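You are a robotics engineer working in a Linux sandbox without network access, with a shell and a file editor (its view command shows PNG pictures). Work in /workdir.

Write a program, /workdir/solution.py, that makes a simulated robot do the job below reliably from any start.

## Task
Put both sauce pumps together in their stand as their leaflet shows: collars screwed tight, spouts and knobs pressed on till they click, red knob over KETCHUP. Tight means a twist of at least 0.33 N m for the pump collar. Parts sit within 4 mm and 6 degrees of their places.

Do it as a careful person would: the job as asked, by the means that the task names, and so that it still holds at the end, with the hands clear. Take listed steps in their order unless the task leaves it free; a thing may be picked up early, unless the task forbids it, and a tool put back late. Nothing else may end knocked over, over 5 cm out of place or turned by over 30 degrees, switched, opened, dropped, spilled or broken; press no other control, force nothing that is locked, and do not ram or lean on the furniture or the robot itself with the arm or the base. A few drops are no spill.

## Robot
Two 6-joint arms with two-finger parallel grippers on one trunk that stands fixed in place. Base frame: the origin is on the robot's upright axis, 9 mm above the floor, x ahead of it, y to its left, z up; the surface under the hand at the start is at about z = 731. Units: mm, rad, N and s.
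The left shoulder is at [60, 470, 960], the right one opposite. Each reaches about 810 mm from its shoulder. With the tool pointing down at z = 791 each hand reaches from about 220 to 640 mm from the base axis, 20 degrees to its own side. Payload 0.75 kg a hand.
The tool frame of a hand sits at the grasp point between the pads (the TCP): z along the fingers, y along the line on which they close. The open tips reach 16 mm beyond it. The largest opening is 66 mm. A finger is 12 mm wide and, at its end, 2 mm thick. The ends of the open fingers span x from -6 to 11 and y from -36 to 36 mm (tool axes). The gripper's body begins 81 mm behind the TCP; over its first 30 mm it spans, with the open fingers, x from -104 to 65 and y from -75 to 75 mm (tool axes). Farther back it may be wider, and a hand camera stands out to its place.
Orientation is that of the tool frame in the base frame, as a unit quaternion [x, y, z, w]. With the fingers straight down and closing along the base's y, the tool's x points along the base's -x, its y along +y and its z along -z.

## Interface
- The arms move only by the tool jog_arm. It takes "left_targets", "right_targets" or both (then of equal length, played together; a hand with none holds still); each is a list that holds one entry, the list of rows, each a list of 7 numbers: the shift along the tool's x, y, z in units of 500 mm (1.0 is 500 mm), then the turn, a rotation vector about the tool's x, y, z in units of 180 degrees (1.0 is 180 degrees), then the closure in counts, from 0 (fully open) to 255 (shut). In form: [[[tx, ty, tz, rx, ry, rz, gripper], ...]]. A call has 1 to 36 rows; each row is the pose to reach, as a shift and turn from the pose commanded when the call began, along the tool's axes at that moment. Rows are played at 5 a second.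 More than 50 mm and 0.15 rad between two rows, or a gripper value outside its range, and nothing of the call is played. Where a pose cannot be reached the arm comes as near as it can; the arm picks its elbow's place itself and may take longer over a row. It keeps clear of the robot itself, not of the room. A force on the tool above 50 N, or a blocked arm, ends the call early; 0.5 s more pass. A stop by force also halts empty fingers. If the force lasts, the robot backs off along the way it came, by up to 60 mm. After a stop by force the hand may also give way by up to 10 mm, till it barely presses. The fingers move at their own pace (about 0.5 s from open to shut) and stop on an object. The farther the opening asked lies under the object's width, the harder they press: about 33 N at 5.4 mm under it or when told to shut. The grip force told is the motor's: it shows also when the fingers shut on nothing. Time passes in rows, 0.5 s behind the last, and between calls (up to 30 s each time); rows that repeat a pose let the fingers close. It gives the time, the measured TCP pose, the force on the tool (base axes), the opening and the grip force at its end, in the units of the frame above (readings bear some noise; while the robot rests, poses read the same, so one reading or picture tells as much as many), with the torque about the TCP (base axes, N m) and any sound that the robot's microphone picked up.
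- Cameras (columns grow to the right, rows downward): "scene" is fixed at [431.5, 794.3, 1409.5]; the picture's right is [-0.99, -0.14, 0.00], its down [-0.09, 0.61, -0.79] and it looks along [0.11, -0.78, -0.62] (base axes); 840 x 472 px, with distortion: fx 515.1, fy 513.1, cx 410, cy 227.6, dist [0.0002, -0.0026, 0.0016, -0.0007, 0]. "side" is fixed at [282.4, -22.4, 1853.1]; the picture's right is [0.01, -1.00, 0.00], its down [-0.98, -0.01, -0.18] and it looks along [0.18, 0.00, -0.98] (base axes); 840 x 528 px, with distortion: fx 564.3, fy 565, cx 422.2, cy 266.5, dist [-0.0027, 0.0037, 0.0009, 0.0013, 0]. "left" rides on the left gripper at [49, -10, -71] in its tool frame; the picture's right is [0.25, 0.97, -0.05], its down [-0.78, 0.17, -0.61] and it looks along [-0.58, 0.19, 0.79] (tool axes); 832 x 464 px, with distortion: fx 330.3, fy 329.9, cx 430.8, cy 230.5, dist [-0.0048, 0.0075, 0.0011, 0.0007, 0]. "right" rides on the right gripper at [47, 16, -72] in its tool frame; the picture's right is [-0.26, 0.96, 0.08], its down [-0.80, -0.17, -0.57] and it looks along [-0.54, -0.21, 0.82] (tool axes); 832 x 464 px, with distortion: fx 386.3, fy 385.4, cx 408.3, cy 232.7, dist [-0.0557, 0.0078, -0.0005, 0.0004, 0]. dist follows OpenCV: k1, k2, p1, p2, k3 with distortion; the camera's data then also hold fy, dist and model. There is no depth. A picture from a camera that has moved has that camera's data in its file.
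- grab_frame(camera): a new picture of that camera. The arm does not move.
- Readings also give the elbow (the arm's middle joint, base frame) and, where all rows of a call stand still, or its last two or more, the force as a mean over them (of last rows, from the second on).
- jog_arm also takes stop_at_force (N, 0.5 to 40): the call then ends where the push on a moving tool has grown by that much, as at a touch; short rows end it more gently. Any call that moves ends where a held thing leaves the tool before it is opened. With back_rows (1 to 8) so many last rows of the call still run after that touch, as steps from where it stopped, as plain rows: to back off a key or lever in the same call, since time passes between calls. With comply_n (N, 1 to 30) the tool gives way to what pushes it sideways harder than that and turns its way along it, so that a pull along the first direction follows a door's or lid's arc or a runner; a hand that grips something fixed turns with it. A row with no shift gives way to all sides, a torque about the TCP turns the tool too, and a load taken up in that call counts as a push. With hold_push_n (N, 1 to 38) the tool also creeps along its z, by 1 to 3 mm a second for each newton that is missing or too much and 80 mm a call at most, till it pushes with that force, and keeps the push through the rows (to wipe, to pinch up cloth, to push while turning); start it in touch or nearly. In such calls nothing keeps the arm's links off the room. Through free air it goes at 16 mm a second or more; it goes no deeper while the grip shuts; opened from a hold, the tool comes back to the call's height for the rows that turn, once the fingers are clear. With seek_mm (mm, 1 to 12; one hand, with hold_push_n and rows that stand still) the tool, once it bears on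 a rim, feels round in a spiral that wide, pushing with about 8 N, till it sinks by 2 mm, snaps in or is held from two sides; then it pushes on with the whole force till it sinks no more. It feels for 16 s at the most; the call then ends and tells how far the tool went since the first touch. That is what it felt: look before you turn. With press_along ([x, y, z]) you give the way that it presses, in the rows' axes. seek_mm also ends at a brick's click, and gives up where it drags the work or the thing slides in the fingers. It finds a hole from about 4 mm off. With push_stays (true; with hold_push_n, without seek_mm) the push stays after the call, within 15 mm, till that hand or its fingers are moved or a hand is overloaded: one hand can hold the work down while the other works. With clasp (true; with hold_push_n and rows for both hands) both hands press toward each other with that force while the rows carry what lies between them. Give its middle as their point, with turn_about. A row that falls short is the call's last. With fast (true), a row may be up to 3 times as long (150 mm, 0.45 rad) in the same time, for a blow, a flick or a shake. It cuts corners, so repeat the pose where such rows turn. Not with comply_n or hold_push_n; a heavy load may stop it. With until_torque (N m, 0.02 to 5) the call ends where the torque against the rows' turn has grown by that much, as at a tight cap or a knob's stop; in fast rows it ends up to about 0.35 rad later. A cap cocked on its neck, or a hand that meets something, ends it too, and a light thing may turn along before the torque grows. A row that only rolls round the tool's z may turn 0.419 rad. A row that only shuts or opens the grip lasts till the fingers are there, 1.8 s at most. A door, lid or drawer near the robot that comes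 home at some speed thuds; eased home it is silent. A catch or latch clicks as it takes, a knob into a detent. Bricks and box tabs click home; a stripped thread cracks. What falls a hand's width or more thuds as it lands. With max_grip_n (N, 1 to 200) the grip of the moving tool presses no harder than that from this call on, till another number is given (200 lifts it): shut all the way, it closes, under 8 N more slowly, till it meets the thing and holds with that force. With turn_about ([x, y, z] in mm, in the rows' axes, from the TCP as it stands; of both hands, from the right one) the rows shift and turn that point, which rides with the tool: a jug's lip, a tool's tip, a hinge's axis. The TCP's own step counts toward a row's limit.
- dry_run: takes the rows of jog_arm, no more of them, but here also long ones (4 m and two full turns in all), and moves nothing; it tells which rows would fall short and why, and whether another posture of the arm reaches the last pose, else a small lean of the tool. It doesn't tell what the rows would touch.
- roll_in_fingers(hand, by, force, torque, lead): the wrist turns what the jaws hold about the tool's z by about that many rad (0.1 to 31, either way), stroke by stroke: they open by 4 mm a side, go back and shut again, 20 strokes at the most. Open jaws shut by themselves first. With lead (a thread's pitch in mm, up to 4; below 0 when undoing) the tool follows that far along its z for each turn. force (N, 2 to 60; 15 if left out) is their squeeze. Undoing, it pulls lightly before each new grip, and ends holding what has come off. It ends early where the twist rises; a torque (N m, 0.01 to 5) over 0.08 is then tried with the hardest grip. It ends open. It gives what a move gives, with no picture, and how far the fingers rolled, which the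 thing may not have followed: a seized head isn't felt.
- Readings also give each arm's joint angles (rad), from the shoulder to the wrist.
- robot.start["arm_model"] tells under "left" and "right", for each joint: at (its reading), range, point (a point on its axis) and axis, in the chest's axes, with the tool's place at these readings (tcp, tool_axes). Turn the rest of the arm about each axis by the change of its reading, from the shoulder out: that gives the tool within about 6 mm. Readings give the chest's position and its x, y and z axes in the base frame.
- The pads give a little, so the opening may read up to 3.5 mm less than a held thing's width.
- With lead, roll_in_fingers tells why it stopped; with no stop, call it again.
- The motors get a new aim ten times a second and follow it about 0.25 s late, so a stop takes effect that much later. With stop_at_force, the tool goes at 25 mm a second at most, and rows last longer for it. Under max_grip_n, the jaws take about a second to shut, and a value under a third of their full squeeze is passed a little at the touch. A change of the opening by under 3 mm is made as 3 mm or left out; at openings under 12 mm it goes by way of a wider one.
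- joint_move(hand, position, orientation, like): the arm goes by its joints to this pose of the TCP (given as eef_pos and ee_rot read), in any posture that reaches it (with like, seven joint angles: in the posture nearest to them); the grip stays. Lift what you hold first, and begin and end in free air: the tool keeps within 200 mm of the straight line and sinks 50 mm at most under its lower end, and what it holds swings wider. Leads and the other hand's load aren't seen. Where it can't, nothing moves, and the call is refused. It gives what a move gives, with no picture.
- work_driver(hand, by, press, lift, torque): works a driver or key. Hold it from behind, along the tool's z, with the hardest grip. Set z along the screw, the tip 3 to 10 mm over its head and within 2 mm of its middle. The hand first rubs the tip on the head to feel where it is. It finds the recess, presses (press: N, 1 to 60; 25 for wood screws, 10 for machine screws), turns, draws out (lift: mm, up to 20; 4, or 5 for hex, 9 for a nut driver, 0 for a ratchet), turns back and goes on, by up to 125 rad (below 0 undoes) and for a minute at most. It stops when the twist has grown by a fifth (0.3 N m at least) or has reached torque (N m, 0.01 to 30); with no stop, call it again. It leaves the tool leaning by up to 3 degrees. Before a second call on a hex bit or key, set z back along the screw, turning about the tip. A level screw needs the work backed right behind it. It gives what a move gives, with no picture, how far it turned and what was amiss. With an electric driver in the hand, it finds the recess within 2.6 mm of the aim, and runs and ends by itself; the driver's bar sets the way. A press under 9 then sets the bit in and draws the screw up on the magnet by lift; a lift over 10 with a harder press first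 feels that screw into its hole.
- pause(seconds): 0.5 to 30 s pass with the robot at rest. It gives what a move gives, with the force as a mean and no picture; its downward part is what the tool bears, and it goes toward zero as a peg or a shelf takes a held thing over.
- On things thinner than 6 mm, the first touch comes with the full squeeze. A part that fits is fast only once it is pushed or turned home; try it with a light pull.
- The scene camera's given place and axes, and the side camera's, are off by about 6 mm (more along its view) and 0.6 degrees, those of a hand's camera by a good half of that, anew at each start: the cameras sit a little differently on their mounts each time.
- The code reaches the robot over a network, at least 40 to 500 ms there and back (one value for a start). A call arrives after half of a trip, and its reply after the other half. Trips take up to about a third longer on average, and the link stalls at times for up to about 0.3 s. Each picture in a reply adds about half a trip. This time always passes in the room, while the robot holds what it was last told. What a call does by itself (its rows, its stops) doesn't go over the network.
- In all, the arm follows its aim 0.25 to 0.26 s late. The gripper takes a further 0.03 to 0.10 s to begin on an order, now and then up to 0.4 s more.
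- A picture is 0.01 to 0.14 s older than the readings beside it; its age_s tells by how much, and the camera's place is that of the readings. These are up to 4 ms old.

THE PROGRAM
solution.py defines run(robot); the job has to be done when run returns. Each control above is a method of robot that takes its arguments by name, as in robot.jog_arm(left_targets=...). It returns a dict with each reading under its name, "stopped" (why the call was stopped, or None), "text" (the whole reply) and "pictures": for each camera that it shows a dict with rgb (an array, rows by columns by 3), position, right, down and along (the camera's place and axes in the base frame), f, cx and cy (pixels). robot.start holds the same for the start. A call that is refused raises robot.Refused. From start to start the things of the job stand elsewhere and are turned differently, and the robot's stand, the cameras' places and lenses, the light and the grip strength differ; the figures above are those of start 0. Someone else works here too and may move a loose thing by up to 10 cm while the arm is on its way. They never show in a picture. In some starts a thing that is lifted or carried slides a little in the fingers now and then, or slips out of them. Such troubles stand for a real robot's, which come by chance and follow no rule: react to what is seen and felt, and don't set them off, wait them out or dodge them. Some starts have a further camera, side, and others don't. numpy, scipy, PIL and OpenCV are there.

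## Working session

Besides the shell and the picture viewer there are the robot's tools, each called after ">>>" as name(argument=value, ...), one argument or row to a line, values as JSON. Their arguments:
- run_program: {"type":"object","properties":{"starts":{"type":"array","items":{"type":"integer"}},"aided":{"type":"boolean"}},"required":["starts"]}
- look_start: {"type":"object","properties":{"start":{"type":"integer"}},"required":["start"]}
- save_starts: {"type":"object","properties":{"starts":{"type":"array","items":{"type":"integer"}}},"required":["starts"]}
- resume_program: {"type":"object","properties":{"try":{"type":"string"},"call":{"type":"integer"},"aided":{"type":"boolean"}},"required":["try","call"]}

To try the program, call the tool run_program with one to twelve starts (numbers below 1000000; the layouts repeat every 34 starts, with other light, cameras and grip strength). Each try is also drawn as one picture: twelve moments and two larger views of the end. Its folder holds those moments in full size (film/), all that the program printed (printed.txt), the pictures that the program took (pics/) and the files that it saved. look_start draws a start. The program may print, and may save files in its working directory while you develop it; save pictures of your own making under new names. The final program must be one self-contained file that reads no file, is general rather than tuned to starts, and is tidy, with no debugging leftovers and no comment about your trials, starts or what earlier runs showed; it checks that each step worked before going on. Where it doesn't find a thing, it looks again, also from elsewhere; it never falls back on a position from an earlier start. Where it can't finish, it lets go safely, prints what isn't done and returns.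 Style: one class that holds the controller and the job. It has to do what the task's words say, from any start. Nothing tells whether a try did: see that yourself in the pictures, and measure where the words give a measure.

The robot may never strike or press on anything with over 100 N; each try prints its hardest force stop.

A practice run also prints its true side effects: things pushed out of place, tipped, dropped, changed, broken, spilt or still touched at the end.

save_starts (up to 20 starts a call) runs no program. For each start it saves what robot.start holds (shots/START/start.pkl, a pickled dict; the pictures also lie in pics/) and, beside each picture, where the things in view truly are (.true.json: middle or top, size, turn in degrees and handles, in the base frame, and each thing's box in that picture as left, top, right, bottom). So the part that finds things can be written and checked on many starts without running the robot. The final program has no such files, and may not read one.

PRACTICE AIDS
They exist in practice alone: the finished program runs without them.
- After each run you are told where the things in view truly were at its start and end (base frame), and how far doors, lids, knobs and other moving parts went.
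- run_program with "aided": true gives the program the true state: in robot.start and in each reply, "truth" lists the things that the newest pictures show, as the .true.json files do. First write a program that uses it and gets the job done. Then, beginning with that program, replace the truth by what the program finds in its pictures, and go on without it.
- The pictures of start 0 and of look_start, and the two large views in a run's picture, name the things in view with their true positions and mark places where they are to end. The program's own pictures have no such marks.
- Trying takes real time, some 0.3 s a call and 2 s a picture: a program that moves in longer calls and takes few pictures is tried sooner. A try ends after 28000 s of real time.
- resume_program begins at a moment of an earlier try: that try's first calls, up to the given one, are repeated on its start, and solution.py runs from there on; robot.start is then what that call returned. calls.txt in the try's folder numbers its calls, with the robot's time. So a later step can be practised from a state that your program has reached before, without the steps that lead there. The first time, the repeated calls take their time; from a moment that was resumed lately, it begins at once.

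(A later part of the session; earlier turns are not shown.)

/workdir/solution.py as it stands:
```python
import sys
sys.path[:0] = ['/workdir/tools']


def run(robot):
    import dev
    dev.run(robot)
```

```bash
cd /workdir && ls runs | tail -20 && wc -l code/*.py
```

```text
044_start407
044_start408
044_start409
044_start410
044_start411
046_start412
046_start413
046_start414
046_start415
046_start416
046_start417
046_start418
046_start419
046_start420
046_start421
046_start422
046_start423
048_start423
049_start423
050_start423
   318 code/a_geom.py
   117 code/b_sight.py
   108 code/c_arms.py
   222 code/d_parts.py
   406 code/e_know.py
   251 code/f_move.py
   106 code/g_plan.py
   806 code/h_job.py
     5 code/z_end.py
  2339 total
```

```bash
cd /workdir && python -m py_compile solution.py && echo compiles; grep -n "^class \|^def \|^import \|^from " solution.py | cut -c1-110; echo ---; python - <<'E'
import tokenize,re
bad=re.compile(r'\b(trial|earlier run|debug|start \d+|run \d+|TODO|truth)\b',re.I)
n=0
with open('solution.py') as f:
    for t in tokenize.generate_tokens(f.readline):
        if t.type==tokenize.COMMENT or (t.type==tokenize.STRING and len(t.string)<2000):
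            n+=1
            if bad.search(t.string): print(t.start,t.string[:150])
print('checked',n)
E
echo ---; for s in $(seq 412 423); do echo "== $s"; sort runs/046_start$s/printed.txt | uniq -c | sort -rn | head -14; echo "left the tool: $(grep -c 'left the tool' runs/046_start$s/calls.txt)  thud: $(grep -c thud runs/046_start$s/calls.txt) blocked: $(grep -ci blocked runs/046_start$s/calls.txt)"; done
```

```text
compiles
7:import base64
8:import contextlib
9:import io
10:import itertools
11:import lzma
12:from types import SimpleNamespace as Record
14:import cv2
15:import numpy as np
16:from scipy.spatial.transform import Rotation
24:def norm(v):
28:def unit(v):
32:def turn(vector):
38:def turn_vector(R):
43:def skew(v):
47:def about(axis, angle):
53:def angle_between(a, b):
57:def aligning(a, b):
62:def pose(R=np.eye(3), at=(0, 0, 0)):
68:def inverse(T):
73:def apply(T, points):
80:def shifted(T, by):
84:def swung(T, R, pivot):
88:def scaled(T, scale):
92:def stretched(T, scale):
96:def nudged(T, step):
101:def gap(A, B):
107:def span(A, B, lever=200):
113:def heading(T):
128:def loft(rings, labels):
138:def lathe(profile, labels, at=(0, 0), half=(0, 0), n=28):
146:def box(x0, x1, y0, y1, z0, z1, labels):
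151:def pipe(path, radius, label, n=14):
161:def mesh(*pieces):
182:def stand_pieces():
197:def finger_pieces():
213:def holder_pieces(x, y, outer, inner, height):
257:def facing(shape, M):
261:def cast(items, rays):
286:def outline(items, focal, spacing=5, which=None):
327:def load_net():
341:def segment(net, rgb):
373:def camera_pose(picture):
378:def white_balance(rgb):
387:def develop(net, picture):
401:def pixels_at(view, points):
407:def labels_at(view, points):
411:def flattened(points):
415:def rays_through(view, rows, columns):
419:def edge_offsets(view, edge, reach):
451:def links(shoulder, q):
460:def joints(shoulder, T, near=np.zeros(6)):
477:def joint_twists(shoulder, q):
484:def sag_and_play(q):
497:def joint_line(stops, step=.025):
505:def eased(rows):
512:def tool_axes(azimuth, tilt, bank=0):
517:def balls_in(x0, x1, y0, y1, z0, z1, radius):
524:def finger_balls():
539:def hand_balls(opening):
550:def solid(z0, z1, outer=0, inner=-9999, at=(0, 0), half=(0, 0)):
556:def distance_to(body, points):
588:def grips(point, width, azimuths=(0,), tilts=range(-170, 181, 10), banks=(0,), beyond=8, lowest=-99, cost=
602:def edge_grips(x, y, thickness):
608:def resting(shape, ups):
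614:def visibility(shape, dots):
624:def part_kind(name, host, seat, mouth, drop, turns, ups, holds, pushes=()):
706:def nearest_like(kind, W, like, scale=1):
715:def turned_round(kind, rests):
721:def distinct(kind, poses, apart, most):
732:def likeness(kind, poses, views):
746:def coverage(kind, poses, views):
758:def backed(T, by, rise=1):
772:class PumpAssembly:
2307:def run(robot):
---
checked 340
---
== 412
      1 Both pumps are put together.
left the tool: 0  thud: 0 blocked: 0
== 413
      1 Both pumps are put together.
left the tool: 0  thud: 0 blocked: 0
== 414
      1 Both pumps are put together.
left the tool: 0  thud: 0 blocked: 0
== 415
      1 Both pumps are put together.
left the tool: 0  thud: 0 blocked: 0
== 416
      1 Both pumps are put together.
left the tool: 0  thud: 0 blocked: 0
== 417
      1 Trouble: the spout does not go in
      1 Trouble: the pan has moved
      1 Trouble: the left arm does not reach that far
      1 Both pumps are put together.
left the tool: 0  thud: 0 blocked: 0
== 418
      1 Trouble: the right arm was left short of its aim
      1 Both pumps are put together.
left the tool: 0  thud: 0 blocked: 0
== 419
      1 Trouble: the knob does not go in
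      1 Trouble: the collar does not go in
      1 Both pumps are put together.
left the tool: 0  thud: 0 blocked: 0
== 420
      1 Both pumps are put together.
left the tool: 0  thud: 0 blocked: 0
== 421
      1 Trouble: the pan is not in the grip
      1 Trouble: something lies in the way of the barrel
      1 Both pumps are put together.
left the tool: 0  thud: 0 blocked: 0
== 422
      1 Trouble: the left arm was stopped in row 6 (left hand): the held thing left the tool; the
      1 Both pumps are put together.
left the tool: 0  thud: 0 blocked: 0
== 423
      7 Trouble: the plunger has moved
      4 Trouble: the plunger is not to be seen
      3 Trouble: the way to the plunger is blocked
      3 Trouble: the plunger is not in its place
      3 Trouble: the plunger has slid in the grip
      1 Trouble: the right arm was stopped in row 10 (right hand): the held thing left the tool; 
      1 Trouble: the plunger cannot be reached
      1 Trouble: the lid has moved
      1 Trouble: something lies in the way of the plunger
      1 Not done: plunger, collar, collar, knob, knob, spout, spout
left the tool: 0  thud: 0 blocked: 0
```

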